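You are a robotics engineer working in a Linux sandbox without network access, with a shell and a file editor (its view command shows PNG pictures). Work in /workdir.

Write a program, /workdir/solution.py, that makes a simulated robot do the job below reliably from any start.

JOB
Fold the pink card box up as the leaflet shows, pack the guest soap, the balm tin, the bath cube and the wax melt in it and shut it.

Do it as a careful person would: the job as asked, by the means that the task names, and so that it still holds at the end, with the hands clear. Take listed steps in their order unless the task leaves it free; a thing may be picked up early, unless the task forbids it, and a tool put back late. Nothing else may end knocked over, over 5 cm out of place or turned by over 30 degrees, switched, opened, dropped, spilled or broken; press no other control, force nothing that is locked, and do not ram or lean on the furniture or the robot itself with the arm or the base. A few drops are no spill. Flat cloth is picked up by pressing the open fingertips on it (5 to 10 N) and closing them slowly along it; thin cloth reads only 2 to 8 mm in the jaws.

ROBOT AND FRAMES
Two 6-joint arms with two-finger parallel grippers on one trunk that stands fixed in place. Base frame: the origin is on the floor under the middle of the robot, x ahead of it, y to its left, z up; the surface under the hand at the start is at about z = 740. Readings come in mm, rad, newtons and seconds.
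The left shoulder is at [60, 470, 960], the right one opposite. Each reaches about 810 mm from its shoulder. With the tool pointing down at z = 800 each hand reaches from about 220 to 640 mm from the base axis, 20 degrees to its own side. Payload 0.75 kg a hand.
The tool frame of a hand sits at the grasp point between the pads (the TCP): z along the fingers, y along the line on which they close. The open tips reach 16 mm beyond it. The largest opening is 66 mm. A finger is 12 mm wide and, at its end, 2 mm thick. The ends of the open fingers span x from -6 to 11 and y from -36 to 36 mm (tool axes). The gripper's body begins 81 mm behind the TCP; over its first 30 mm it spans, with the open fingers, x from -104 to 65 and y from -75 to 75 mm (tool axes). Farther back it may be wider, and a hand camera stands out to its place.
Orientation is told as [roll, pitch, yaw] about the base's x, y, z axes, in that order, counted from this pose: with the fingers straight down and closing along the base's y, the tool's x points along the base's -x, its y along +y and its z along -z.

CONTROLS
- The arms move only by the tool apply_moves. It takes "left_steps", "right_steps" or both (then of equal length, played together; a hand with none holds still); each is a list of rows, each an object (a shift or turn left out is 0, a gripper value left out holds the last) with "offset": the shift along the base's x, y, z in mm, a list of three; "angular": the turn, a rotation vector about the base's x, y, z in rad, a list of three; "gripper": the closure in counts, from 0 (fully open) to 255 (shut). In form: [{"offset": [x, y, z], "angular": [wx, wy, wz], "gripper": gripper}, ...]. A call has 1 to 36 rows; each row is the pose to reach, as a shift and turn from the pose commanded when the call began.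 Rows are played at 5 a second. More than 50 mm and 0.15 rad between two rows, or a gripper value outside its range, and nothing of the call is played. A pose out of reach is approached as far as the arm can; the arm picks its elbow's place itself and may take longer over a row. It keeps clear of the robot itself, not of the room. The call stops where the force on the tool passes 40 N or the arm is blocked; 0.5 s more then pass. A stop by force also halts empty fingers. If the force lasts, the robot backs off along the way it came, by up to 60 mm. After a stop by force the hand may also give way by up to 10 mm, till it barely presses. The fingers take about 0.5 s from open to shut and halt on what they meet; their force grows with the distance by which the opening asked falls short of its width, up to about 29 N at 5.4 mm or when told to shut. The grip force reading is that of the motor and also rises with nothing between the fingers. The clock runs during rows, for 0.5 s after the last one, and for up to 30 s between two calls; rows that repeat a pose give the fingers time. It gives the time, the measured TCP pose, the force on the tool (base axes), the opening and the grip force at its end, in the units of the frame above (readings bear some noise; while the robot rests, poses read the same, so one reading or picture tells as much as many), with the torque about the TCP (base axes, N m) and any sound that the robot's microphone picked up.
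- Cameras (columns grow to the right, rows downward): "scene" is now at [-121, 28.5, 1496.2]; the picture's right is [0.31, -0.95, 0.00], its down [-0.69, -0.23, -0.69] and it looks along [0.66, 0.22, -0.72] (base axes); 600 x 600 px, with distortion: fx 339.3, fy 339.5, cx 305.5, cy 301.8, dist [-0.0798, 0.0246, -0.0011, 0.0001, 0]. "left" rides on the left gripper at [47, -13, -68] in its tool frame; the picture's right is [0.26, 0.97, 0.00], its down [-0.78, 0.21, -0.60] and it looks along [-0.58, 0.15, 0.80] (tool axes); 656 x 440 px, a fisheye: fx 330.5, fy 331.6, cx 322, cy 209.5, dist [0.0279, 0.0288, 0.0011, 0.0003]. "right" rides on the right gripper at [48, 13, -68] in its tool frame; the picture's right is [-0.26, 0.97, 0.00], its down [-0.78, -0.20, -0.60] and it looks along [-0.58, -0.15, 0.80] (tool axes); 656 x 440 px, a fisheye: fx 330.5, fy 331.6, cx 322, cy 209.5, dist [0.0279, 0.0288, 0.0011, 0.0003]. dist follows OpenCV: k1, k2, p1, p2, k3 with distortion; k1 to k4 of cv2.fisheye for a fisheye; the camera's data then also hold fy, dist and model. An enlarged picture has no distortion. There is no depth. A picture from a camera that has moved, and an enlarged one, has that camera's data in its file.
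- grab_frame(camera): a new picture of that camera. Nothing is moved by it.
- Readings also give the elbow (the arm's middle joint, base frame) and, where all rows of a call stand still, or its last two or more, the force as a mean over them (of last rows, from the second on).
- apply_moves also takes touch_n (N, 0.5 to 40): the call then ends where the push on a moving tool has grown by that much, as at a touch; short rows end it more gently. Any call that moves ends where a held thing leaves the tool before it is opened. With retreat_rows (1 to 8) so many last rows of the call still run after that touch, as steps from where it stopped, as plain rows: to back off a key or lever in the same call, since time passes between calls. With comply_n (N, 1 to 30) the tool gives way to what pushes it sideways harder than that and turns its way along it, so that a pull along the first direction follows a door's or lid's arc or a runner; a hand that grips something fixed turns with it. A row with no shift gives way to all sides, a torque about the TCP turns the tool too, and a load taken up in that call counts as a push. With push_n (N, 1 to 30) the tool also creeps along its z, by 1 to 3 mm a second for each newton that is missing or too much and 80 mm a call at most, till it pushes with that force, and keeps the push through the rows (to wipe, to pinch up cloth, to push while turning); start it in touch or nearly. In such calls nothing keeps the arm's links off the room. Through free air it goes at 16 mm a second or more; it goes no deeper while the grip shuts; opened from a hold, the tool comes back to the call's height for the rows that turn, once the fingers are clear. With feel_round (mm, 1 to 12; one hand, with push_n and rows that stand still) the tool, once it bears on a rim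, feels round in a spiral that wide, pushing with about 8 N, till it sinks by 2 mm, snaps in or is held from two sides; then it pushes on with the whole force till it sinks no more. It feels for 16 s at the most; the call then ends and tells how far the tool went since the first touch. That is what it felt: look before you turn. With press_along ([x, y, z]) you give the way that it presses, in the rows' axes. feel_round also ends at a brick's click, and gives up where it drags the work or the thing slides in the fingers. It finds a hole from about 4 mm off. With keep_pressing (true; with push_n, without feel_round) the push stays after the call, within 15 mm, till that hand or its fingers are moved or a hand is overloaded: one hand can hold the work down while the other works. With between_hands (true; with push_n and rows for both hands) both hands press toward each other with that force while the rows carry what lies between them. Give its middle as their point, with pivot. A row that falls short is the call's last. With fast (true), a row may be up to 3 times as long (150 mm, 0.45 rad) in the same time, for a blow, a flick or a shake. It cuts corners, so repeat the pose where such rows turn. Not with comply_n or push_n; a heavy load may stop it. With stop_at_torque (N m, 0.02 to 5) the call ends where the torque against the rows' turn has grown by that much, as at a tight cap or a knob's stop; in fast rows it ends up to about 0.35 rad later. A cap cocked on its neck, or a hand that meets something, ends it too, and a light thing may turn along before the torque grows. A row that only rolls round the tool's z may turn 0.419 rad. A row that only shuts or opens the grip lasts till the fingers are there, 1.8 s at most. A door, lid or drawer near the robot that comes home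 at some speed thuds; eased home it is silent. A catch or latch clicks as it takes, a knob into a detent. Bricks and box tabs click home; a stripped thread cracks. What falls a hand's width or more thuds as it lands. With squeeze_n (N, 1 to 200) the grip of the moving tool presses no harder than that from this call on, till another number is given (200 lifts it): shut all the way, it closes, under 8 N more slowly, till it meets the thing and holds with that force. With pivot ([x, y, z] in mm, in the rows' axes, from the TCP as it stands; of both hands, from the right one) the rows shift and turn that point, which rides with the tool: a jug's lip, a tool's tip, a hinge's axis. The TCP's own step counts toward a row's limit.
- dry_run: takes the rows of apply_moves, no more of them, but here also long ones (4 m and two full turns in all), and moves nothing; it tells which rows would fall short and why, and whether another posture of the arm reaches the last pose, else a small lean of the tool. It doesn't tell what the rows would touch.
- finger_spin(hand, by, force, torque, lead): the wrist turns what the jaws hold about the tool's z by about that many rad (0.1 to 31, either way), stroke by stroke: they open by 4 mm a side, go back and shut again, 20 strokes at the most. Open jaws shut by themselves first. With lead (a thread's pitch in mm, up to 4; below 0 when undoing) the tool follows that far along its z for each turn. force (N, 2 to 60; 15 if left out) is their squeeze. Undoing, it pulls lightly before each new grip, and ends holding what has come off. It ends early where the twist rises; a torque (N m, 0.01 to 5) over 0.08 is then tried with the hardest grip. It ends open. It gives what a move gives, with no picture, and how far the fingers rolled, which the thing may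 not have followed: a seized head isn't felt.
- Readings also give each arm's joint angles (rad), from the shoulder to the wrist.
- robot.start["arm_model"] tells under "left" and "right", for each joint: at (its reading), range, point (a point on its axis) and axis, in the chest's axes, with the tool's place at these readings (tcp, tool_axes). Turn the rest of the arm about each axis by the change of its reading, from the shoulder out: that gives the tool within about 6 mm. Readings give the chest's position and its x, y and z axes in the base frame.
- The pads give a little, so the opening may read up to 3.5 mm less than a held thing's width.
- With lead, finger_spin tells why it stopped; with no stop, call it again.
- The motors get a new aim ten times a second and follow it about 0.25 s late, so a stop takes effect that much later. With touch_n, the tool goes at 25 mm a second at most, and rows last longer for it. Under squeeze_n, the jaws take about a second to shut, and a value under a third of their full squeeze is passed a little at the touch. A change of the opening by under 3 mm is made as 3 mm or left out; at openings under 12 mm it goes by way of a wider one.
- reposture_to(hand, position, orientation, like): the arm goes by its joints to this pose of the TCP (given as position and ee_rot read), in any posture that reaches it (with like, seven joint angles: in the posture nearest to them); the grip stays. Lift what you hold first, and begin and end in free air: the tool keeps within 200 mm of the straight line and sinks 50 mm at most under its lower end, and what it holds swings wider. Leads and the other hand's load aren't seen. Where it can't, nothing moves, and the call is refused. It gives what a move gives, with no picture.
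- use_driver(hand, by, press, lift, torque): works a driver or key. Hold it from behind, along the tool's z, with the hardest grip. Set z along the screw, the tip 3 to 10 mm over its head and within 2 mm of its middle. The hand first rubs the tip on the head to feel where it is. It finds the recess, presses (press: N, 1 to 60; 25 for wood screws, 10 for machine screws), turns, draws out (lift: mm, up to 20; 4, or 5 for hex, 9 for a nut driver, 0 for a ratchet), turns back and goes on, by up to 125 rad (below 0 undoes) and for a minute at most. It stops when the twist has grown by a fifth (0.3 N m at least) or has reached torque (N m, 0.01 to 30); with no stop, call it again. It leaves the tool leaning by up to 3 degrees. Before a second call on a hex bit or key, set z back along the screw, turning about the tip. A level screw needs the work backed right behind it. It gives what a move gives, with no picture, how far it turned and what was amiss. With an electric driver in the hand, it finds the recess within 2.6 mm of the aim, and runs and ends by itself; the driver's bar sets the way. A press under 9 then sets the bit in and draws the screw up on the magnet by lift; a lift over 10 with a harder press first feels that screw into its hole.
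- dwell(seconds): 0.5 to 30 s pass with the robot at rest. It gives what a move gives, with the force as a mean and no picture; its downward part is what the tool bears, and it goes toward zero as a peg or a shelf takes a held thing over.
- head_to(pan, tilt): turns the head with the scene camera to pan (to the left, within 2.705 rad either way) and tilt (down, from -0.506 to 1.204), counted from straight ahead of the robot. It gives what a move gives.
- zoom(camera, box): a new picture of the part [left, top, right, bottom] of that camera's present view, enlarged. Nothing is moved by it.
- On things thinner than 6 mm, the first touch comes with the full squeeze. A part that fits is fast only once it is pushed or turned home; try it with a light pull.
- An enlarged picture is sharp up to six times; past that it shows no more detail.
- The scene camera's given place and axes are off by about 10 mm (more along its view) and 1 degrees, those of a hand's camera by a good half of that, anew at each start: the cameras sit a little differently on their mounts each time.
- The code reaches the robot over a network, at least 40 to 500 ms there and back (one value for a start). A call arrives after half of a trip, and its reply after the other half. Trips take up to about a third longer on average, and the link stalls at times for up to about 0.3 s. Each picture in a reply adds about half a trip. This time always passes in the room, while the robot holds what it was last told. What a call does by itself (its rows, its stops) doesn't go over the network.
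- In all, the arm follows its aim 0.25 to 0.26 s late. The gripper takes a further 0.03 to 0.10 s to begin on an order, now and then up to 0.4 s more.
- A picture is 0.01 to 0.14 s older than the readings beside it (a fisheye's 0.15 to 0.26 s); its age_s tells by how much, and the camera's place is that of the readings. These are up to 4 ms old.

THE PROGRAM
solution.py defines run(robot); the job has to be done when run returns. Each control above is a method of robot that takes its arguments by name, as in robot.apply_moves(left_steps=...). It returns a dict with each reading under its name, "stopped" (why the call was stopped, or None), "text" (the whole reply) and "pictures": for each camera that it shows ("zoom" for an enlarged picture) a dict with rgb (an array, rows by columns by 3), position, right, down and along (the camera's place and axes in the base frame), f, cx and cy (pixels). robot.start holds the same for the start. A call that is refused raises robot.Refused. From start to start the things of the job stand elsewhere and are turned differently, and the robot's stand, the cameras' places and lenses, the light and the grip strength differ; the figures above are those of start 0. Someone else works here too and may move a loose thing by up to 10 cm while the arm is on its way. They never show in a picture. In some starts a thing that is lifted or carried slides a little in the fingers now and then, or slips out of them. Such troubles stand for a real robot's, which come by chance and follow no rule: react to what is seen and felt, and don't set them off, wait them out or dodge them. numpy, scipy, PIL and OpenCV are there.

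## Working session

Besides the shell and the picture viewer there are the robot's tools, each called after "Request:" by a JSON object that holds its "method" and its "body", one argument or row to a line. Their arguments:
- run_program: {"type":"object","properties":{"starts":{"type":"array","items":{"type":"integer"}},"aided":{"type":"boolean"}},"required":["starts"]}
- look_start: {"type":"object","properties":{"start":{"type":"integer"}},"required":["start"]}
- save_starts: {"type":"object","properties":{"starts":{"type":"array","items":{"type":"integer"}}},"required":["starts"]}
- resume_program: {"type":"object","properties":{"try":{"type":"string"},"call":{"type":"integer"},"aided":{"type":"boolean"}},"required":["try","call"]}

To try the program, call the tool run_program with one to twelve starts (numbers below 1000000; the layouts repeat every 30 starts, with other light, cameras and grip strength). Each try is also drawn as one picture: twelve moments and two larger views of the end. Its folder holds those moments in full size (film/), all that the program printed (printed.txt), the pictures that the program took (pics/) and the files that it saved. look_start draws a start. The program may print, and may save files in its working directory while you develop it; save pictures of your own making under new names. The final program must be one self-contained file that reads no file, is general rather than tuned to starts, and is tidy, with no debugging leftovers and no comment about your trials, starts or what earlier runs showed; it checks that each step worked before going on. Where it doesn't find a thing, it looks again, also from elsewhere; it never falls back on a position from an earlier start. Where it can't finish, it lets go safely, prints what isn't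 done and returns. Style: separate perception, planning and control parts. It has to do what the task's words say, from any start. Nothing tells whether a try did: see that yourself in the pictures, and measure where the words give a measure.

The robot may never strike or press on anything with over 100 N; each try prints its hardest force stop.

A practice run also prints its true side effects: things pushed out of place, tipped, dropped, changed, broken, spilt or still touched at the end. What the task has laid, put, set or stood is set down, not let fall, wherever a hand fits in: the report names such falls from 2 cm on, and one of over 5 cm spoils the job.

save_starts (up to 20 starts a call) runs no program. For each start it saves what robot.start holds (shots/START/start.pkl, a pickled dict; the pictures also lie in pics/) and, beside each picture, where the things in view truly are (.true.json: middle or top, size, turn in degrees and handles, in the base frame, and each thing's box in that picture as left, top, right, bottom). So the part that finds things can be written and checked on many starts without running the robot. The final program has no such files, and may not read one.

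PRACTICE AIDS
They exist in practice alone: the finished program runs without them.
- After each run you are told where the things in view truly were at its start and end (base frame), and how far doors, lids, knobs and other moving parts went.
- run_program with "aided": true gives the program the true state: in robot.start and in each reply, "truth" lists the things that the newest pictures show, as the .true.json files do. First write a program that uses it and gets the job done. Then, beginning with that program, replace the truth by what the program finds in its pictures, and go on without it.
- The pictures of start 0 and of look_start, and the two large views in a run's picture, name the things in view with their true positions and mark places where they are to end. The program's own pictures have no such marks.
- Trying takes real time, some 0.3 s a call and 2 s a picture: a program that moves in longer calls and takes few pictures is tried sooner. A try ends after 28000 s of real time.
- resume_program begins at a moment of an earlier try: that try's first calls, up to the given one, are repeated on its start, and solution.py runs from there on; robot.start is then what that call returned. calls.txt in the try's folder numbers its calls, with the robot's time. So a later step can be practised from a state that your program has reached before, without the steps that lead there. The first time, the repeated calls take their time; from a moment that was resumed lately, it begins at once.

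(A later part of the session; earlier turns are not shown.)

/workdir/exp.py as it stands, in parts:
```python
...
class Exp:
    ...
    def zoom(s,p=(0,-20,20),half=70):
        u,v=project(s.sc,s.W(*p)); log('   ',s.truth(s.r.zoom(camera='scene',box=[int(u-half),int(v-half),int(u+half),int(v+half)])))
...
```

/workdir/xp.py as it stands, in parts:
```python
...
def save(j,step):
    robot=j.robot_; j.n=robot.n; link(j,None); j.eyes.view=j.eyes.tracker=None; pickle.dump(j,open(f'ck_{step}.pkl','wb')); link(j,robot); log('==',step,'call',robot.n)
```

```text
truly, at the end (base frame, mm): pink card box middle [411.0, 6.0, 741.0], turned 158.0 degrees; wax melt middle [385.0, 48.0, 752.0], turned -111.0 degrees; treat tray middle [490.0, 267.0, 745.0], turned -80.0 degrees; purple t-shirt middle [675.0, 494.0, 780.0], its own corners (two of the hem, then the upper outer ends) [[671.0, 414.0, 746.0], [652.0, 489.0, 745.0], [773.0, 510.0, 745.0], [602.0, 433.0, 747.0]], the middle of its top edge [727.0, 584.0, 745.0], 17% lying open; blue jeans middle [681.0, -565.0, 780.0], its own corners (two of the hem, then the upper outer ends) [[550.0, -588.0, 785.0], [656.0, -664.0, 769.0], [760.0, -664.0, 746.0], [707.0, -566.0, 750.0]], the middle of its top edge [765.0, -579.0, 745.0], 22% lying open; pink card box wall top middle [440.0, 79.0, 793.0], turned to 79.7 degrees (shut 90.0, open 0.0); orders basket middle [685.0, -565.0, 782.0], turned 0.0 degrees; returns basket middle [685.0, 485.0, 782.0], turned 0.0 degrees; pink card box front wall middle [441.0, 82.0, 767.0], turned to 89.5 degrees (shut 90.0, open 0.0); pink card box back wall middle [380.0, -71.0, 767.0], turned to 87.5 degrees (shut 90.0, open 0.0); pink card box inner wall middle [439.0, 75.0, 769.0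], turned to 99.5 degrees (shut 90.0, open 0.0); pink card box lid flap middle [437.0, 71.0, 770.0], turned to 86.8 degrees (shut 90.0, open 0.0); pink card box right side middle [321.0, 42.0, 767.0], turned to 89.3 degrees (shut 90.0, open 0.0); pink card box right lid wing middle [324.0, 37.0, 772.0], turned to 89.7 degrees (shut 90.0, open 0.0); pink card box right back ear middle [318.0, -41.0, 767.0], turned to 89.7 degrees (shut 90.0, open 0.0)
truly, parts that move: pink card box right side turns from 90 (shut) to 0 (open) degrees: 0 at the start, 0 to 147.9 on the way, 89.3 at the end; pink card box right front ear turns from 90 (shut) to 0 (open) degrees: -0 at the start, -32.3 to 149.8 on the way, 89.6 at the end; pink card box front wall turns from 90 (shut) to 0 (open) degrees: -0 at the start, -0.2 to 91.8 on the way, 89.5 at the end; pink card box wall top turns from 90 (shut) to 0 (open) degrees: -0 at the start, -0.1 to 97.2 on the way, 79.7 at the end; pink card box right back ear turns from 90 (shut) to 0 (open) degrees: 0 at the start, -27 to 161.2 on the way, 89.7 at the end; pink card box inner wall turns from 90 (shut) to 0 (open) degrees: -0 at the start, -0 to 111.8 on the way, 99.5 at the end; pink card box back wall turns from 90 (shut) to 0 (open) degrees: -0 at the start, -3.1 to 87.5 on the way, 87.5 at the end; pink card box left side turns from 90 (shut) to 0 (open) degrees: 0 at the start, 0 to 160.5 on the way, 89.4 at the end

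start 157: the program ran to its end; ended at 389 s after 161 calls; force stops 0; side effects: none; picture: runs/111_start157/film.png
truly, at the start (base frame, mm): pink card box middle [408.0, -66.0, 741.0], turned -180.0 degrees; guest soap middle [395.0, 257.0, 757.0], turned -91.0 degrees; pink card box inside top [408.0, -68.0, 743.0], turned -180.0 degrees; balm tin middle [461.0, 229.0, 755.0], turned -95.0 degrees; bath cube middle [529.0, 253.0, 758.0], turned -102.0 degrees; wax melt middle [595.0, 227.0, 755.0], turned -89.0 degrees; pink card box right side middle [286.0, -67.0, 741.0], turned to 0.0 degrees (shut 90.0, open 0.0); pink card box front wall middle [408.0, 41.0, 741.0], turned to -0.0 degrees (shut 90.0, open 0.0); pink card box right front ear middle [286.0, 40.0, 741.0], turned to -0.0 degrees (shut 90.0, open 0.0); pink card box wall top middle [408.0, 70.0, 741.0], turned to -0.0 degrees (shut 90.0, open 0.0); pink card box inner wall middle [408.0, 98.0, 741.0], turned to -0.0 degrees (shut 90.0, open 0.0); pink card box back wall middle [409.0, -174.0, 741.0], turned to -0.0 degrees (shut 90.0, open 0.0); pink card box right back ear middle [287.0, -174.0, 741.0], turned to 0.0 degrees (shut 90.0, open 0.0); pink card box left side middle [531.0, -66.0, 741.0], turned to 0.0 degrees (shut 90.0, open 0.0); pink card box left front ear middle [530.0, 42.0, 741.0], turned to -0.0 degrees (shut 90.0, open 0.0); pink card box left back ear middle [531.0, -173.0, 741.0], turned to 0.0 degrees (shut 90.0, open 0.0)
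truly, at the end (base frame, mm): pink card box middle [352.0, -69.0, 742.0], turned -151.0 degrees; guest soap middle [395.0, 257.0, 757.0], turned -91.0 degrees; pink card box inside top [353.0, -70.0, 743.0], turned -151.0 degrees; balm tin middle [461.0, 229.0, 755.0], turned -95.0 degrees; bath cube middle [529.0, 253.0, 758.0], turned -102.0 degrees; wax melt middle [595.0, 227.0, 755.0], turned -89.0 degrees; pink card box right lid wing middle [355.0, -304.0, 770.0], turned to 0.1 degrees (shut 90.0, open 0.0); pink card box lid flap middle [496.0, -327.0, 804.0], turned to 1.1 degrees (shut 90.0, open 0.0); pink card box lid middle [451.0, -247.0, 769.0], turned to 20.8 degrees (shut 90.0, open 0.0); pink card box right back ear middle [300.0, -213.0, 766.0], turned to -37.7 degrees (shut 90.0, open 0.0); treat tray middle [493.0, 232.0, 745.0], turned -95.0 degrees; pink card box back wall middle [404.0, -163.0, 741.0], turned to -0.0 degrees (shut 90.0, open 0.0); purple t-shirt middle [625.0, 444.0, 780.0], its own corners (two of the hem, then the upper outer ends) [[621.0, 364.0, 746.0], [602.0, 439.0, 745.0], [723.0, 460.0, 745.0], [552.0, 383.0, 747.0]], the middle of its top edge [677.0, 534.0, 745.0], 17% lying open; returns basket middle [635.0, 435.0, 782.0], turned 0.0 degrees; pink card box left lid wing middle [550.0, -196.0, 770.0], turned to 1.1 degrees (shut 90.0, open 0.0); pink card box right side middle [267.0, -116.0, 767.0], turned to 87.7 degrees (shut 90.0, open 0.0)
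truly, parts that move: pink card box right side turns from 90 (shut) to 0 (open) degrees: 0 at the start, -0.8 to 161 on the way, 87.7 at the end; pink card box front wall turns from 90 (shut) to 0 (open) degrees: -0 at the start, -0 to 0.9 on the way, -0 at the end; pink card box right front ear turns from 90 (shut) to 0 (open) degrees: -0 at the start, -77.8 to -0 on the way, -34.7 at the end; pink card box wall top turns from 90 (shut) to 0 (open) degrees: -0 at the start, -0.1 to 0.4 on the way, 0.1 at the end; pink card box inner wall turns from 90 (shut) to 0 (open) degrees: -0 at the start, -0 to 0.3 on the way, 0.1 at the end; pink card box back wall turns from 90 (shut) to 0 (open) degrees: -0 at the start, -2.6 to 3.2 on the way, -0 at the end; pink card box right back ear turns from 90 (shut) to 0 (open) degrees: 0 at the start, -77.8 to 4.7 on the way, -37.7 at the end; pink card box left side turns from 90 (shut) to 0 (open) degrees: 0 at the start, 0 to 161 on the way, 89.6 at the end
Not done: folding the near front ear, and all that comes after it.

start 160: the program ran to its end; ended at 769 s after 322 calls; force stops 1, the hardest at 40 N; side effects: none; picture: runs/111_start160/film.png
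truly, at the start (base frame, mm): pink card box middle [436.0, -37.0, 741.0], turned 176.0 degrees; guest soap middle [401.0, 294.0, 757.0], turned -95.0 degrees; pink card box inside top [436.0, -39.0, 743.0], turned 176.0 degrees; balm tin middle [465.0, 262.0, 755.0], turned -99.0 degrees; bath cube middle [534.0, 281.0, 758.0], turned -106.0 degrees; wax melt middle [599.0, 251.0, 755.0], turned -93.0 degrees; pink card box right side middle [314.0, -28.0, 741.0], turned to -0.0 degrees (shut 90.0, open 0.0); treat tray middle [497.0, 263.0, 745.0], turned -99.0 degrees; pink card box right front ear middle [322.0, 79.0, 741.0], turned to -0.0 degrees (shut 90.0, open 0.0); pink card box right back ear middle [307.0, -135.0, 741.0], turned to 0.0 degrees (shut 90.0, open 0.0); purple t-shirt middle [675.0, 494.0, 780.0], its own corners (two of the hem, then the upper outer ends) [[671.0, 414.0, 746.0], [652.0, 489.0, 745.0], [773.0, 510.0, 745.0], [602.0, 433.0, 747.0]], the middle of its top edge [727.0, 584.0, 745.0], 17% lying open; pink card box front wall middle [444.0, 70.0, 741.0], turned to -0.0 degrees (shut 90.0, open 0.0); pink card box back wall middle [428.0, -144.0, 741.0], turned to -0.0 degrees (shut 90.0, open 0.0); pink card box wall top middle [446.0, 99.0, 741.0], turned to -0.0 degrees (shut 90.0, open 0.0); returns basket middle [685.0, 485.0, 782.0], turned 0.0 degrees; pink card box inner wall middle [448.0, 127.0, 741.0], turned to -0.0 degrees (shut 90.0, open 0.0)
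truly, at the end (base frame, mm): pink card box middle [410.0, 7.0, 741.0], turned 157.0 degrees; wax melt middle [385.0, 52.0, 752.0], turned -115.0 degrees; treat tray middle [497.0, 263.0, 745.0], turned -99.0 degrees; blue jeans middle [681.0, -565.0, 780.0], its own corners (two of the hem, then the upper outer ends) [[550.0, -588.0, 785.0], [656.0, -664.0, 769.0], [760.0, -664.0, 746.0], [707.0, -566.0, 750.0]], the middle of its top edge [765.0, -579.0, 745.0], 22% lying open; orders basket middle [685.0, -565.0, 782.0], turned 0.0 degrees; purple t-shirt middle [675.0, 494.0, 780.0], its own corners (two of the hem, then the upper outer ends) [[671.0, 414.0, 746.0], [652.0, 489.0, 745.0], [773.0, 510.0, 745.0], [602.0, 433.0, 747.0]], the middle of its top edge [727.0, 584.0, 745.0], 17% lying open; pink card box wall top middle [440.0, 79.0, 793.0], turned to 79.0 degrees (shut 90.0, open 0.0); pink card box back wall middle [378.0, -69.0, 767.0], turned to 87.5 degrees (shut 90.0, open 0.0); pink card box front wall middle [442.0, 82.0, 767.0], turned to 89.6 degrees (shut 90.0, open 0.0); returns basket middle [685.0, 485.0, 782.0], turned 0.0 degrees; pink card box inner wall middle [439.0, 76.0, 769.0], turned to 100.0 degrees (shut 90.0, open 0.0); pink card box lid flap middle [437.0, 72.0, 771.0], turned to 87.0 degrees (shut 90.0, open 0.0); pink card box right side middle [321.0, 45.0, 767.0], turned to 89.3 degrees (shut 90.0, open 0.0); pink card box right lid wing middle [323.0, 39.0, 773.0], turned to 87.9 degrees (shut 90.0, open 0.0); pink card box right back ear middle [316.0, -39.0, 767.0], turned to 89.7 degrees (shut 90.0, open 0.0)
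truly, parts that move: pink card box right side turns from 90 (shut) to 0 (open) degrees: -0 at the start, -0 to 160.9 on the way, 89.3 at the end; pink card box right front ear turns from 90 (shut) to 0 (open) degrees: -0 at the start, -76.8 to 145.5 on the way, 89.6 at the end; pink card box right back ear turns from 90 (shut) to 0 (open) degrees: 0 at the start, -76.8 to 162.2 on the way, 89.7 at the end; pink card box front wall turns from 90 (shut) to 0 (open) degrees: -0 at the start, -0 to 91.7 on the way, 89.6 at the end; pink card box back wall turns from 90 (shut) to 0 (open) degrees: -0 at the start, -3 to 87.5 on the way, 87.5 at the end; pink card box wall top turns from 90 (shut) to 0 (open) degrees: -0 at the start, -0.3 to 96.3 on the way, 79 at the end; pink card box inner wall turns from 90 (shut) to 0 (open) degrees: -0 at the start, -0 to 109.9 on the way, 100 at the end; pink card box lid flap turns from 90 (shut) to 0 (open) degrees: 0 at the start, -0.1 to 99.2 on the way, 87 at the end

start 161: the program ran to its end; ended at 740 s after 316 calls; force stops 0; side effects: none; picture: runs/111_start161/film.png
truly, at the start (base frame, mm): pink card box middle [440.0, -47.0, 741.0], turned 160.0 degrees; guest soap middle [343.0, 299.0, 757.0], turned -92.0 degrees; pink card box inside top [439.0, -49.0, 743.0], turned 160.0 degrees; balm tin middle [408.0, 270.0, 755.0], turned -96.0 degrees; bath cube middle [477.0, 293.0, 758.0], turned -103.0 degrees; wax melt middle [543.0, 265.0, 755.0], turned -90.0 degrees; treat tray middle [441.0, 272.0, 745.0], turned -96.0 degrees; pink card box right side middle [325.0, -5.0, 741.0], turned to 0.0 degrees (shut 90.0, open 0.0); pink card box right back ear middle [288.0, -105.0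, 741.0], turned to 0.0 degrees (shut 90.0, open 0.0); pink card box back wall middle [403.0, -148.0, 741.0], turned to -0.0 degrees (shut 90.0, open 0.0); pink card box right front ear middle [362.0, 96.0, 741.0], turned to -0.0 degrees (shut 90.0, open 0.0); pink card box front wall middle [477.0, 54.0, 741.0], turned to -0.0 degrees (shut 90.0, open 0.0); pink card box right lid wing middle [262.0, -208.0, 741.0], turned to 0.0 degrees (shut 90.0, open 0.0); pink card box wall top middle [487.0, 81.0, 741.0], turned to -0.0 degrees (shut 90.0, open 0.0); pink card box lid middle [367.0, -243.0, 741.0], turned to -0.0 degrees (shut 90.0, open 0.0); pink card box left side middle [554.0, -89.0, 741.0], turned to 0.0 degrees (shut 90.0, open 0.0)
truly, at the end (base frame, mm): pink card box middle [416.0, 1.0, 741.0], turned 157.0 degrees; guest soap middle [364.0, -18.0, 754.0], turned -113.0 degrees; balm tin middle [438.0, -47.0, 752.0], turned -120.0 degrees; bath cube middle [465.0, 11.0, 755.0], turned -113.0 degrees; wax melt middle [391.0, 45.0, 752.0], turned -114.0 degrees; treat tray middle [441.0, 272.0, 745.0], turned -96.0 degrees; purple t-shirt middle [625.0, 494.0, 780.0], its own corners (two of the hem, then the upper outer ends) [[621.0, 414.0, 746.0], [602.0, 489.0, 745.0], [723.0, 510.0, 745.0], [552.0, 433.0, 747.0]], the middle of its top edge [677.0, 584.0, 745.0], 17% lying open; blue jeans middle [631.0, -565.0, 780.0], its own corners (two of the hem, then the upper outer ends) [[500.0, -588.0, 785.0], [606.0, -664.0, 769.0], [710.0, -664.0, 746.0], [657.0, -566.0, 750.0]], the middle of its top edge [715.0, -579.0, 745.0], 22% lying open; orders basket middle [635.0, -565.0, 782.0], turned 0.0 degrees; returns basket middle [635.0, 485.0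, 782.0], turned 0.0 degrees; pink card box left back ear middle [448.0, -97.0, 767.0], turned to 89.5 degrees (shut 90.0, open 0.0); pink card box wall top middle [447.0, 74.0, 793.0], turned to 80.3 degrees (shut 90.0, open 0.0); pink card box back wall middle [383.0, -75.0, 767.0], turned to 87.5 degrees (shut 90.0, open 0.0); pink card box front wall middle [448.0, 77.0, 767.0], turned to 89.5 degrees (shut 90.0, open 0.0); pink card box inner wall middle [445.0, 70.0, 769.0], turned to 98.8 degrees (shut 90.0, open 0.0); pink card box lid flap middle [444.0, 66.0, 770.0], turned to 86.9 degrees (shut 90.0, open 0.0)
truly, parts that move: pink card box right side turns from 90 (shut) to 0 (open) degrees: 0 at the start, 0 to 161.2 on the way, 88.7 at the end; pink card box right back ear turns from 90 (shut) to 0 (open) degrees: 0 at the start, -78.6 to 162.2 on the way, 89.7 at the end; pink card box back wall turns from 90 (shut) to 0 (open) degrees: -0 at the start, -2.5 to 89.6 on the way, 87.5 at the end; pink card box right front ear turns from 90 (shut) to 0 (open) degrees: -0 at the start, -78.6 to 147.2 on the way, 89.6 at the end; pink card box front wall turns from 90 (shut) to 0 (open) degrees: -0 at the start, -0 to 92.4 on the way, 89.5 at the end; pink card box right lid wing turns from 90 (shut) to 0 (open) degrees: 0 at the start, 0 to 169.9 on the way, 88.1 at the end; pink card box wall top turns from 90 (shut) to 0 (open) degrees: -0 at the start, -0.1 to 97.4 on the way, 80.3 at the end; pink card box lid turns from 90 (shut) to 0 (open) degrees: -0 at the start, -0.1 to 92.9 on the way, 92.9 at the end

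start 163: the program ran to its end; ended at 779 s after 313 calls; force stops 0; side effects: none; picture: runs/111_start163/film.png
truly, at the start (base frame, mm): pink card box middle [438.0, -22.0, 741.0], turned -161.0 degrees; guest soap middle [393.0, 297.0, 757.0], turned -84.0 degrees; pink card box inside top [439.0, -23.0, 743.0], turned -161.0 degrees; balm tin middle [461.0, 277.0, 755.0], turned -88.0 degrees; bath cube middle [526.0, 310.0, 758.0], turned -95.0 degrees; wax melt middle [595.0, 292.0, 755.0], turned -82.0 degrees; pink card box right front ear middle [287.0, 40.0, 741.0], turned to -0.0 degrees (shut 90.0, open 0.0); pink card box right side middle [323.0, -62.0, 741.0], turned to 0.0 degrees (shut 90.0, open 0.0); treat tray middle [493.0, 284.0, 745.0], turned -88.0 degrees; pink card box front wall middle [403.0, 80.0, 741.0], turned to -0.0 degrees (shut 90.0, open 0.0); pink card box wall top middle [393.0, 107.0, 741.0], turned to -0.0 degrees (shut 90.0, open 0.0); pink card box inner wall middle [384.0, 134.0, 741.0], turned to 0.0 degrees (shut 90.0, open 0.0); pink card box right back ear middle [358.0, -163.0, 741.0], turned to 0.0 degrees (shut 90.0, open 0.0); pink card box back wall middle [474.0, -123.0, 741.0], turned to -0.0 degrees (shut 90.0, open 0.0); pink card box left front ear middle [518.0, 120.0, 741.0], turned to -0.0 degrees (shut 90.0, open 0.0); pink card box left side middle [553.0, 19.0, 741.0], turned to 0.0 degrees (shut 90.0, open 0.0)
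truly, at the end (base frame, mm): pink card box middle [405.0, -4.0, 741.0], turned 157.0 degrees; wax melt middle [377.0, 40.0, 752.0], turned -115.0 degrees; treat tray middle [493.0, 284.0, 745.0], turned -88.0 degrees; blue jeans middle [681.0, -565.0, 780.0], its own corners (two of the hem, then the upper outer ends) [[550.0, -588.0, 785.0], [656.0, -664.0, 769.0], [760.0, -664.0, 746.0], [707.0, -566.0, 750.0]], the middle of its top edge [765.0, -579.0, 745.0], 22% lying open; purple t-shirt middle [675.0, 494.0, 780.0], its own corners (two of the hem, then the upper outer ends) [[671.0, 414.0, 746.0], [652.0, 489.0, 745.0], [773.0, 510.0, 745.0], [602.0, 433.0, 747.0]], the middle of its top edge [727.0, 584.0, 745.0], 17% lying open; orders basket middle [685.0, -565.0, 782.0], turned 0.0 degrees; pink card box wall top middle [435.0, 69.0, 793.0], turned to 78.2 degrees (shut 90.0, open 0.0); pink card box back wall middle [373.0, -80.0, 767.0], turned to 87.5 degrees (shut 90.0, open 0.0); returns basket middle [685.0, 485.0, 782.0], turned 0.0 degrees; pink card box front wall middle [437.0, 72.0, 767.0], turned to 89.6 degrees (shut 90.0, open 0.0); pink card box inner wall middle [434.0, 65.0, 769.0], turned to 100.9 degrees (shut 90.0, open 0.0); pink card box lid flap middle [432.0, 61.0, 771.0], turned to 87.1 degrees (shut 90.0, open 0.0); pink card box right side middle [316.0, 34.0, 767.0], turned to 89.3 degrees (shut 90.0, open 0.0); pink card box right lid wing middle [318.0, 28.0, 773.0], turned to 88.6 degrees (shut 90.0, open 0.0); pink card box right back ear middle [312.0, -50.0, 767.0], turned to 89.7 degrees (shut 90.0, open 0.0)
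truly, parts that move: pink card box right front ear turns from 90 (shut) to 0 (open) degrees: -0 at the start, -77.7 to 147.9 on the way, 89.6 at the end; pink card box right side turns from 90 (shut) to 0 (open) degrees: 0 at the start, 0 to 160.9 on the way, 89.3 at the end; pink card box front wall turns from 90 (shut) to 0 (open) degrees: -0 at the start, -0 to 91.9 on the way, 89.6 at the end; pink card box wall top turns from 90 (shut) to 0 (open) degrees: -0 at the start, -0.1 to 93 on the way, 78.2 at the end; pink card box inner wall turns from 90 (shut) to 0 (open) degrees: 0 at the start, 0 to 111.3 on the way, 100.9 at the end; pink card box right back ear turns from 90 (shut) to 0 (open) degrees: 0 at the start, -77.6 to 162.6 on the way, 89.7 at the end; pink card box back wall turns from 90 (shut) to 0 (open) degrees: -0 at the start, -2.7 to 87.5 on the way, 87.5 at the end; pink card box left front ear turns from 90 (shut) to 0 (open) degrees: -0 at the start, -50.9 to 148.6 on the way, 89.6 at the end

start 164: the program ran to its end; ended at 769 s after 316 calls; force stops 0; side effects: none; picture: runs/111_start164/film.png
truly, at the start (base frame, mm): pink card box middle [395.0, -88.0, 741.0], turned -161.0 degrees; guest soap middle [331.0, 253.0, 757.0], turned -91.0 degrees; pink card box inside top [396.0, -89.0, 743.0], turned -161.0 degrees; balm tin middle [397.0, 226.0, 755.0], turned -95.0 degrees; bath cube middle [465.0, 250.0, 758.0], turned -102.0 degrees; wax melt middle [531.0, 225.0, 755.0], turned -89.0 degrees; pink card box front wall middle [360.0, 14.0, 741.0], turned to -0.0 degrees (shut 90.0, open 0.0); pink card box right side middle [280.0, -127.0, 741.0], turned to 0.0 degrees (shut 90.0, open 0.0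); pink card box wall top middle [351.0, 41.0, 741.0], turned to -0.0 degrees (shut 90.0, open 0.0); pink card box right front ear middle [245.0, -26.0, 741.0], turned to -0.0 degrees (shut 90.0, open 0.0); pink card box inner wall middle [342.0, 68.0, 741.0], turned to -0.0 degrees (shut 90.0, open 0.0); pink card box back wall middle [430.0, -189.0, 741.0], turned to -0.0 degrees (shut 90.0, open 0.0); pink card box left side middle [511.0, -48.0, 741.0], turned to 0.0 degrees (shut 90.0, open 0.0); pink card box right back ear middle [315.0, -228.0, 741.0], turned to 0.0 degrees (shut 90.0, open 0.0); pink card box left front ear middle [476.0, 54.0, 741.0], turned to -0.0 degrees (shut 90.0, open 0.0); pink card box left back ear middle [545.0, -149.0, 741.0], turned to 0.0 degrees (shut 90.0, open 0.0)
truly, at the end (base frame, mm): pink card box middle [411.0, -1.0, 741.0], turned 156.0 degrees; wax melt middle [385.0, 41.0, 752.0], turned -115.0 degrees; treat tray middle [429.0, 229.0, 745.0], turned -95.0 degrees; purple t-shirt middle [625.0, 444.0, 780.0], its own corners (two of the hem, then the upper outer ends) [[621.0, 364.0, 746.0], [602.0, 439.0, 745.0], [723.0, 460.0, 745.0], [552.0, 383.0, 747.0]], the middle of its top edge [677.0, 534.0, 745.0], 17% lying open; returns basket middle [635.0, 435.0, 782.0], turned 0.0 degrees; blue jeans middle [631.0, -615.0, 780.0], its own corners (two of the hem, then the upper outer ends) [[500.0, -638.0, 785.0], [606.0, -714.0, 769.0], [710.0, -714.0, 746.0], [657.0, -616.0, 750.0]], the middle of its top edge [715.0, -629.0, 745.0], 22% lying open; orders basket middle [635.0, -615.0, 782.0], turned 0.0 degrees; pink card box wall top middle [442.0, 71.0, 793.0], turned to 88.2 degrees (shut 90.0, open 0.0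); pink card box back wall middle [377.0, -77.0, 767.0], turned to 87.5 degrees (shut 90.0, open 0.0); pink card box front wall middle [444.0, 74.0, 767.0], turned to 89.4 degrees (shut 90.0, open 0.0); pink card box inner wall middle [441.0, 67.0, 768.0], turned to 91.0 degrees (shut 90.0, open 0.0); pink card box lid flap middle [439.0, 63.0, 770.0], turned to 86.6 degrees (shut 90.0, open 0.0); pink card box right side middle [322.0, 38.0, 767.0], turned to 89.4 degrees (shut 90.0, open 0.0); pink card box right lid wing middle [324.0, 33.0, 772.0], turned to 88.5 degrees (shut 90.0, open 0.0); pink card box right back ear middle [316.0, -45.0, 767.0], turned to 89.5 degrees (shut 90.0, open 0.0)
truly, parts that move: pink card box front wall turns from 90 (shut) to 0 (open) degrees: -0 at the start, -0.2 to 91.5 on the way, 89.4 at the end; pink card box right side turns from 90 (shut) to 0 (open) degrees: 0 at the start, 0 to 161.2 on the way, 89.4 at the end; pink card box wall top turns from 90 (shut) to 0 (open) degrees: -0 at the start, -0.1 to 98.2 on the way, 88.2 at the end; pink card box right front ear turns from 90 (shut) to 0 (open) degrees: -0 at the start, -78.6 to 149.4 on the way, 89.6 at the end; pink card box inner wall turns from 90 (shut) to 0 (open) degrees: -0 at the start, -0 to 111.5 on the way, 91 at the end; pink card box back wall turns from 90 (shut) to 0 (open) degrees: -0 at the start, -2.5 to 90.1 on the way, 87.5 at the end; pink card box left side turns from 90 (shut) to 0 (open) degrees: 0 at the start, 0 to 160.8 on the way, 89.1 at the end; pink card box right back ear turns from 90 (shut) to 0 (open) degrees: 0 at the start, -78.5 to 162.9 on the way, 89.5 at the end

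start 165: the program ran to its end; ended at 773 s after 309 calls; force stops 0; side effects: none; picture: runs/111_start165/film.png
truly, at the start (base frame, mm): pink card box middle [459.0, -57.0, 741.0], turned -174.0 degrees; guest soap middle [348.0, 268.0, 757.0], turned -85.0 degrees; pink card box inside top [459.0, -59.0, 743.0], turned -174.0 degrees; balm tin middle [416.0, 248.0, 755.0], turned -89.0 degrees; bath cube middle [482.0, 279.0, 758.0], turned -96.0 degrees; wax melt middle [550.0, 261.0, 755.0], turned -83.0 degrees; treat tray middle [448.0, 255.0, 745.0], turned -89.0 degrees; pink card box right side middle [338.0, -70.0, 741.0], turned to 0.0 degrees (shut 90.0, open 0.0); pink card box right front ear middle [327.0, 37.0, 741.0], turned to -0.0 degrees (shut 90.0, open 0.0); purple t-shirt middle [625.0, 494.0, 780.0], its own corners (two of the hem, then the upper outer ends) [[621.0, 414.0, 746.0], [602.0, 489.0, 745.0], [723.0, 510.0, 745.0], [552.0, 433.0, 747.0]], the middle of its top edge [677.0, 584.0, 745.0], 17% lying open; returns basket middle [635.0, 485.0, 782.0], turned 0.0 degrees; pink card box right back ear middle [349.0, -176.0, 741.0], turned to 0.0 degrees (shut 90.0, open 0.0); pink card box front wall middle [448.0, 50.0, 741.0], turned to -0.0 degrees (shut 90.0, open 0.0); pink card box wall top middle [445.0, 78.0, 741.0], turned to -0.0 degrees (shut 90.0, open 0.0); pink card box inner wall middle [442.0, 107.0, 741.0], turned to -0.0 degrees (shut 90.0, open 0.0); pink card box back wall middle [470.0, -164.0, 741.0], turned to -0.0 degrees (shut 90.0, open 0.0)
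truly, at the end (base frame, mm): pink card box middle [411.0, 2.0, 741.0], turned 157.0 degrees; wax melt middle [385.0, 44.0, 752.0], turned -115.0 degrees; treat tray middle [448.0, 255.0, 745.0], turned -89.0 degrees; purple t-shirt middle [625.0, 494.0, 780.0], its own corners (two of the hem, then the upper outer ends) [[621.0, 414.0, 746.0], [602.0, 489.0, 745.0], [723.0, 510.0, 745.0], [552.0, 433.0, 747.0]], the middle of its top edge [677.0, 584.0, 745.0], 17% lying open; blue jeans middle [631.0, -565.0, 780.0], its own corners (two of the hem, then the upper outer ends) [[500.0, -588.0, 785.0], [606.0, -664.0, 769.0], [710.0, -664.0, 746.0], [657.0, -566.0, 750.0]], the middle of its top edge [715.0, -579.0, 745.0], 22% lying open; orders basket middle [635.0, -565.0, 782.0], turned 0.0 degrees; returns basket middle [635.0, 485.0, 782.0], turned 0.0 degrees; pink card box wall top middle [442.0, 74.0, 793.0], turned to 80.2 degrees (shut 90.0, open 0.0); pink card box front wall middle [443.0, 77.0, 767.0], turned to 89.5 degrees (shut 90.0, open 0.0); pink card box back wall middle [378.0, -74.0, 767.0], turned to 87.5 degrees (shut 90.0, open 0.0); pink card box inner wall middle [440.0, 70.0, 769.0], turned to 99.0 degrees (shut 90.0, open 0.0); pink card box lid flap middle [439.0, 66.0, 771.0], turned to 86.9 degrees (shut 90.0, open 0.0); pink card box right side middle [322.0, 40.0, 767.0], turned to 89.3 degrees (shut 90.0, open 0.0); pink card box right lid wing middle [324.0, 34.0, 773.0], turned to 88.3 degrees (shut 90.0, open 0.0); pink card box right back ear middle [317.0, -44.0, 767.0], turned to 89.7 degrees (shut 90.0, open 0.0)
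truly, parts that move: pink card box right side turns from 90 (shut) to 0 (open) degrees: 0 at the start, 0 to 161.3 on the way, 89.3 at the end; pink card box right front ear turns from 90 (shut) to 0 (open) degrees: -0 at the start, -78.9 to 150 on the way, 89.6 at the end; pink card box right back ear turns from 90 (shut) to 0 (open) degrees: 0 at the start, -78.9 to 162.2 on the way, 89.7 at the end; pink card box front wall turns from 90 (shut) to 0 (open) degrees: -0 at the start, -0 to 92.1 on the way, 89.5 at the end; pink card box wall top turns from 90 (shut) to 0 (open) degrees: -0 at the start, -0.1 to 97.4 on the way, 80.2 at the end; pink card box inner wall turns from 90 (shut) to 0 (open) degrees: -0 at the start, -0 to 111.2 on the way, 99 at the end; pink card box back wall turns from 90 (shut) to 0 (open) degrees: -0 at the start, -2.5 to 87.5 on the way, 87.5 at the end; pink card box right lid wing turns from 90 (shut) to 0 (open) degrees: 0 at the start, 0 to 168.9 on the way, 88.3 at the end

start 169: the program ran to its end; ended at 788 s after 319 calls; force stops 0; side effects: none; picture: runs/111_start169/film.png
truly, at the start (base frame, mm): pink card box middle [472.0, -44.0, 741.0], turned -176.0 degrees; guest soap middle [399.0, 286.0, 757.0], turned -85.0 degrees; pink card box inside top [472.0, -46.0, 743.0], turned -176.0 degrees; balm tin middle [467.0, 265.0, 755.0], turned -89.0 degrees; bath cube middle [533.0, 297.0, 758.0], turned -96.0 degrees; wax melt middle [601.0, 278.0, 755.0], turned -83.0 degrees; pink card box right side middle [350.0, -52.0, 741.0], turned to 0.0 degrees (shut 90.0, open 0.0); pink card box right front ear middle [343.0, 55.0, 741.0], turned to -0.0 degrees (shut 90.0, open 0.0);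 pink card box front wall middle [465.0, 63.0, 741.0], turned to -0.0 degrees (shut 90.0, open 0.0); pink card box right back ear middle [356.0, -159.0, 741.0], turned to 0.0 degrees (shut 90.0, open 0.0); pink card box wall top middle [463.0, 91.0, 741.0], turned to -0.0 degrees (shut 90.0, open 0.0); pink card box inner wall middle [462.0, 120.0, 741.0], turned to -0.0 degrees (shut 90.0, open 0.0); treat tray middle [499.0, 272.0, 745.0], turned -89.0 degrees; pink card box back wall middle [478.0, -152.0, 741.0], turned to -0.0 degrees (shut 90.0, open 0.0); pink card box left side middle [594.0, -37.0, 741.0], turned to 0.0 degrees (shut 90.0, open 0.0); purple t-shirt middle [675.0, 494.0, 780.0], its own corners (two of the hem, then the upper outer ends) [[671.0, 414.0, 746.0], [652.0, 489.0, 745.0], [773.0, 510.0, 745.0], [602.0, 433.0, 747.0]], the middle of its top edge [727.0, 584.0, 745.0], 17% lying open
truly, at the end (base frame, mm): pink card box middle [408.0, 1.0, 741.0], turned 156.0 degrees; wax melt middle [382.0, 46.0, 752.0], turned -118.0 degrees; treat tray middle [499.0, 272.0, 745.0], turned -89.0 degrees; blue jeans middle [681.0, -565.0, 780.0], its own corners (two of the hem, then the upper outer ends) [[550.0, -588.0, 785.0], [656.0, -664.0, 769.0], [760.0, -664.0, 746.0], [707.0, -566.0, 750.0]], the middle of its top edge [765.0, -579.0, 745.0], 22% lying open; purple t-shirt middle [675.0, 494.0, 780.0], its own corners (two of the hem, then the upper outer ends) [[671.0, 414.0, 746.0], [652.0, 489.0, 745.0], [773.0, 510.0, 745.0], [602.0, 433.0, 747.0]], the middle of its top edge [727.0, 584.0, 745.0], 17% lying open; orders basket middle [685.0, -565.0, 782.0], turned 0.0 degrees; pink card box wall top middle [441.0, 73.0, 793.0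], turned to 79.9 degrees (shut 90.0, open 0.0); pink card box back wall middle [374.0, -74.0, 767.0], turned to 87.5 degrees (shut 90.0, open 0.0); pink card box front wall middle [442.0, 76.0, 767.0], turned to 89.5 degrees (shut 90.0, open 0.0); returns basket middle [685.0, 485.0, 782.0], turned 0.0 degrees; pink card box inner wall middle [439.0, 69.0, 769.0], turned to 99.2 degrees (shut 90.0, open 0.0); pink card box lid flap middle [438.0, 65.0, 770.0], turned to 86.9 degrees (shut 90.0, open 0.0); pink card box right side middle [320.0, 41.0, 767.0], turned to 89.3 degrees (shut 90.0, open 0.0); pink card box right lid wing middle [322.0, 36.0, 772.0], turned to 87.9 degrees (shut 90.0, open 0.0); pink card box right back ear middle [314.0, -42.0, 767.0], turned to 89.6 degrees (shut 90.0, open 0.0)
truly, parts that move: pink card box right side turns from 90 (shut) to 0 (open) degrees: 0 at the start, 0 to 160.6 on the way, 89.3 at the end; pink card box right front ear turns from 90 (shut) to 0 (open) degrees: -0 at the start, -76.4 to 150.2 on the way, 89.6 at the end; pink card box front wall turns from 90 (shut) to 0 (open) degrees: -0 at the start, -0 to 91.7 on the way, 89.5 at the end; pink card box right back ear turns from 90 (shut) to 0 (open) degrees: 0 at the start, -76.4 to 162.4 on the way, 89.6 at the end; pink card box wall top turns from 90 (shut) to 0 (open) degrees: -0 at the start, -0.1 to 96.6 on the way, 79.9 at the end; pink card box inner wall turns from 90 (shut) to 0 (open) degrees: -0 at the start, -0 to 110 on the way, 99.2 at the end; pink card box back wall turns from 90 (shut) to 0 (open) degrees: -0 at the start, -2.6 to 87.5 on the way, 87.5 at the end; pink card box left side turns from 90 (shut) to 0 (open) degrees: 0 at the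 start, 0 to 160.3 on the way, 89 at the end

start 170: the program ran to its end; ended at 781 s after 330 calls; force stops 0; side effects: none; picture: runs/111_start170/film.png
truly, at the start (base frame, mm): pink card box middle [463.0, -26.0, 741.0], turned 168.0 degrees; guest soap middle [379.0, 274.0, 757.0], turned -87.0 degrees; pink card box inside top [462.0, -28.0, 743.0], turned 168.0 degrees; balm tin middle [446.0, 251.0, 755.0], turned -91.0 degrees; bath cube middle [513.0, 280.0, 758.0], turned -98.0 degrees; wax melt middle [580.0, 259.0, 755.0], turned -85.0 degrees; pink card box right back ear middle [321.0, -105.0, 741.0], turned to 0.0 degrees (shut 90.0, open 0.0); pink card box right side middle [343.0, -1.0, 741.0], turned to 0.0 degrees (shut 90.0, open 0.0); treat tray middle [478.0, 257.0, 745.0], turned -91.0 degrees; pink card box back wall middle [440.0, -131.0, 741.0], turned to -0.0 degrees (shut 90.0, open 0.0); pink card box right lid wing middle [309.0, -210.0, 741.0], turned to 0.0 degrees (shut 90.0, open 0.0); pink card box lid middle [418.0, -231.0, 741.0], turned to -0.0 degrees (shut 90.0, open 0.0); pink card box right front ear middle [366.0, 105.0, 741.0], turned to -0.0 degrees (shut 90.0, open 0.0); pink card box front wall middle [485.0, 78.0, 741.0], turned to -0.0 degrees (shut 90.0, open 0.0); pink card box inner wall middle [498.0, 134.0, 741.0], turned to -0.0 degrees (shut 90.0, open 0.0); pink card box left back ear middle [559.0, -157.0, 741.0], turned to 0.0 degrees (shut 90.0, open 0.0)
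truly, at the end (base frame, mm): pink card box middle [413.0, 2.0, 741.0], turned 156.0 degrees; wax melt middle [388.0, 44.0, 752.0], turned -119.0 degrees; treat tray middle [478.0, 257.0, 745.0], turned -91.0 degrees; purple t-shirt middle [675.0, 494.0, 780.0], its own corners (two of the hem, then the upper outer ends) [[671.0, 414.0, 746.0], [652.0, 489.0, 745.0], [773.0, 510.0, 745.0], [602.0, 433.0, 747.0]], the middle of its top edge [727.0, 584.0, 745.0], 17% lying open; blue jeans middle [681.0, -565.0, 780.0], its own corners (two of the hem, then the upper outer ends) [[550.0, -588.0, 785.0], [656.0, -664.0, 769.0], [760.0, -664.0, 746.0], [707.0, -566.0, 750.0]], the middle of its top edge [765.0, -579.0, 745.0], 22% lying open; orders basket middle [685.0, -565.0, 782.0], turned 0.0 degrees; returns basket middle [685.0, 485.0, 782.0], turned 0.0 degrees; pink card box wall top middle [445.0, 74.0, 793.0], turned to 80.3 degrees (shut 90.0, open 0.0); pink card box back wall middle [379.0, -73.0, 767.0], turned to 87.5 degrees (shut 90.0, open 0.0); pink card box front wall middle [446.0, 77.0, 767.0], turned to 89.5 degrees (shut 90.0, open 0.0); pink card box inner wall middle [443.0, 70.0, 769.0], turned to 99.2 degrees (shut 90.0, open 0.0); pink card box lid flap middle [441.0, 66.0, 771.0], turned to 86.5 degrees (shut 90.0, open 0.0); pink card box right side middle [324.0, 42.0, 767.0], turned to 89.3 degrees (shut 90.0, open 0.0); pink card box right lid wing middle [326.0, 37.0, 772.0], turned to 87.9 degrees (shut 90.0, open 0.0); pink card box right back ear middle [318.0, -41.0, 767.0], turned to 89.7 degrees (shut 90.0, open 0.0)
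truly, parts that move: pink card box right back ear turns from 90 (shut) to 0 (open) degrees: 0 at the start, -76.3 to 162 on the way, 89.7 at the end; pink card box right side turns from 90 (shut) to 0 (open) degrees: 0 at the start, 0 to 160.8 on the way, 89.3 at the end; pink card box back wall turns from 90 (shut) to 0 (open) degrees: -0 at the start, -3.6 to 87.5 on the way, 87.5 at the end; pink card box right lid wing turns from 90 (shut) to 0 (open) degrees: 0 at the start, 0 to 169.5 on the way, 87.9 at the end; pink card box lid turns from 90 (shut) to 0 (open) degrees: -0 at the start, -0.1 to 92.8 on the way, 92.8 at the end; pink card box right front ear turns from 90 (shut) to 0 (open) degrees: -0 at the start, -76.3 to 147.1 on the way, 89.6 at the end; pink card box front wall turns from 90 (shut) to 0 (open) degrees: -0 at the start, -0 to 91.6 on the way, 89.5 at the end; pink card box inner wall turns from 90 (shut) to 0 (open) degrees: -0 at the start, -0 to 111.6 on the way, 99.2 at the end

start 177: the program ran to its end; ended at 719 s after 307 calls; force stops 0; side effects: none; picture: runs/111_start177/film.png
truly, at the start (base frame, mm): pink card box middle [432.0, -16.0, 741.0], turned -171.0 degrees; guest soap middle [401.0, 275.0, 757.0], turned -85.0 degrees; pink card box inside top [433.0, -18.0, 743.0], turned -171.0 degrees; balm tin middle [469.0, 254.0, 755.0], turned -89.0 degrees; bath cube middle [535.0, 286.0, 758.0], turned -96.0 degrees; wax melt middle [603.0, 268.0, 755.0], turned -83.0 degrees; treat tray middle [501.0, 261.0, 745.0], turned -89.0 degrees; pink card box inner wall middle [407.0, 146.0, 741.0], turned to -0.0 degrees (shut 90.0, open 0.0); pink card box wall top middle [411.0, 118.0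, 741.0], turned to -0.0 degrees (shut 90.0, open 0.0); pink card box right side middle [312.0, -36.0, 741.0], turned to -0.0 degrees (shut 90.0, open 0.0); pink card box right back ear middle [329.0, -141.0, 741.0], turned to 0.0 degrees (shut 90.0, open 0.0); pink card box front wall middle [416.0, 89.0, 741.0], turned to -0.0 degrees (shut 90.0, open 0.0); pink card box right front ear middle [295.0, 71.0, 741.0], turned to -0.0 degrees (shut 90.0, open 0.0); pink card box left front ear middle [536.0, 109.0, 741.0], turned to -0.0 degrees (shut 90.0, open 0.0); pink card box back wall middle [449.0, -122.0, 741.0], turned to -0.0 degrees (shut 90.0, open 0.0); pink card box right lid wing middle [355.0, -244.0, 741.0], turned to 0.0 degrees (shut 90.0, open 0.0)
truly, at the end (base frame, mm): pink card box middle [405.0, -4.0, 741.0], turned 158.0 degrees; wax melt middle [379.0, 38.0, 752.0], turned -114.0 degrees; treat tray middle [501.0, 261.0, 745.0], turned -89.0 degrees; purple t-shirt middle [675.0, 494.0, 780.0], its own corners (two of the hem, then the upper outer ends) [[671.0, 414.0, 746.0], [652.0, 489.0, 745.0], [773.0, 510.0, 745.0], [602.0, 433.0, 747.0]], the middle of its top edge [727.0, 584.0, 745.0], 17% lying open; blue jeans middle [681.0, -565.0, 780.0], its own corners (two of the hem, then the upper outer ends) [[550.0, -588.0, 785.0], [656.0, -664.0, 769.0], [760.0, -664.0, 746.0], [707.0, -566.0, 750.0]], the middle of its top edge [765.0, -579.0, 745.0], 22% lying open; orders basket middle [685.0, -565.0, 782.0], turned 0.0 degrees; pink card box wall top middle [435.0, 68.0, 793.0], turned to 79.3 degrees (shut 90.0, open 0.0); returns basket middle [685.0, 485.0, 782.0], turned 0.0 degrees; pink card box back wall middle [374.0,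 -81.0, 767.0], turned to 87.5 degrees (shut 90.0, open 0.0); pink card box front wall middle [436.0, 71.0, 767.0], turned to 89.5 degrees (shut 90.0, open 0.0); pink card box inner wall middle [433.0, 65.0, 769.0], turned to 99.8 degrees (shut 90.0, open 0.0); pink card box lid flap middle [432.0, 61.0, 771.0], turned to 87.0 degrees (shut 90.0, open 0.0); pink card box right side middle [315.0, 32.0, 767.0], turned to 89.3 degrees (shut 90.0, open 0.0); pink card box right lid wing middle [318.0, 27.0, 772.0], turned to 87.9 degrees (shut 90.0, open 0.0); pink card box right back ear middle [312.0, -51.0, 767.0], turned to 89.7 degrees (shut 90.0, open 0.0)
truly, parts that move: pink card box inner wall turns from 90 (shut) to 0 (open) degrees: -0 at the start, -0 to 111.5 on the way, 99.8 at the end; pink card box wall top turns from 90 (shut) to 0 (open) degrees: -0 at the start, -0.1 to 96.3 on the way, 79.3 at the end; pink card box right side turns from 90 (shut) to 0 (open) degrees: -0 at the start, -0 to 147.3 on the way, 89.3 at the end; pink card box right back ear turns from 90 (shut) to 0 (open) degrees: 0 at the start, -24.9 to 162.7 on the way, 89.7 at the end; pink card box front wall turns from 90 (shut) to 0 (open) degrees: -0 at the start, -0 to 93.3 on the way, 89.5 at the end; pink card box right front ear turns from 90 (shut) to 0 (open) degrees: -0 at the start, -29.4 to 147.9 on the way, 89.6 at the end; pink card box left front ear turns from 90 (shut) to 0 (open) degrees: -0 at the start, -75.9 to 149.8 on the way, 89.6 at the end; pink card box back wall turns from 90 (shut) to 0 (open) degrees: -0 at the start, -2.6 to 87.5 on the way, 87.5 at the end
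```

```bash
cd /workdir; cp solution.py old/final_111.py; cat > ends.py <<'E'
import sys,glob,os,numpy as np,cv2
from PIL import Image
ds=sorted(glob.glob(f'/workdir/runs/{sys.argv[1]}_*')); S=330; cols=4
W=np.zeros((((len(ds)+cols-1)//cols)*S,cols*S,3),np.uint8)
for i,d in enumerate(ds):
    f=sorted(glob.glob(d+'/pics/*zoom.png'),key=lambda p:int(os.path.basename(p).split('_')[0]))[-1]
    im=cv2.resize(np.array(Image.open(f).convert('RGB')),(S,S),interpolation=cv2.INTER_AREA); cv2.putText(im,d.split('start')[1],(3,16),0,.6,(255,255,0),2)
    W[i//cols*S:(i//cols+1)*S,i%cols*S:(i%cols+1)*S]=im
Image.fromarray(W).save('/workdir/tmp/a.png')
E
python3 ends.py 111; ls runs/111_start151/pics | grep png | tail -32 | tr '\n' ' '; echo; ls runs/111_start157/pics | grep png | tail -22 | tr '\n' ' '; tail -75 runs/111_start157/calls.txt | awk '{printf "%s %s %s; ",$1,$2,substr($4,1,1)}'
```

```text
306_zoom.png 310_zoom.png 311_zoom.png 312_zoom.png 315_left.png 325_left.png 336_left.png 348_zoom.png 349_zoom.png 351_zoom.png 352_zoom.png 357_zoom.png 358_zoom.png 359_zoom.png 360_zoom.png 365_zoom.png 366_zoom.png 367_zoom.png 368_zoom.png 373_zoom.png 375_zoom.png 376_zoom.png 377_zoom.png 382_zoom.png 383_zoom.png 384_zoom.png 385_zoom.png 390_zoom.png 391_zoom.png 392_zoom.png 393_zoom.png 398_zoom.png 
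048_zoom.png 055_zoom.png 060_zoom.png 069_zoom.png 077_zoom.png 085_zoom.png 093_zoom.png 105_zoom.png 107_zoom.png 117_zoom.png 119_zoom.png 124_zoom.png 135_zoom.png 139_zoom.png 146_zoom.png 154_zoom.png 162_zoom.png 170_zoom.png 174_zoom.png 182_zoom.png 185_zoom.png 193_zoom.png 87 199.0 a; 88 202.6 a; 89 205.6 a; 90 208.4 a; 91 208.5 z; 92 211.7 a; 93 211.8 z; 94 213.0 a; 95 215.6 a; 96 217.0 a; 97 217.1 z; 98 225.6 a; 99 226.4 a; 100 227.4 a; 101 230.4 a; 102 232.0 a; 103 239.2 a; 104 240.1 a; 105 243.1 a; 106 243.2 z; 107 254.9 a; 108 256.3 a; 109 256.4 z; 110 262.1 a; 111 263.1 a; 112 265.4 a; 113 266.2 a; 114 267.0 a; 115 269.2 a; 116 269.3 z; 117 273.6 a; 118 274.8 a; 119 277.7 a; 120 278.5 a; 121 279.2 a; 122 281.9 a; 123 282.0 z; 124 285.2 a; 125 286.2 a; 126 288.6 a; 127 289.4 a; 128 290.2 a; 129 292.5 a; 130 292.6 z; 131 298.9 a; 132 300.3 a; 133 301.9 a; 134 306.1 a; 135 307.1 a; 136 310.3 a; 137 310.4 z; 138 323.6 a; 139 325.0 a; 140 325.1 z; 141 330.7 a; 142 332.1 a; 143 333.7 a; 144 337.9 a; 145 339.0 a; 146 344.4 a; 147 344.5 z; 148 356.1 a; 149 357.5 a; 150 357.6 z; 151 363.5 a; 152 364.9 a; 153 366.5 a; 154 370.8 a; 155 371.8 a; 156 375.0 a; 157 375.1 z; 158 384.5 a; 159 385.9 a; 160 388.0 a; 161 389.4 a; 
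```

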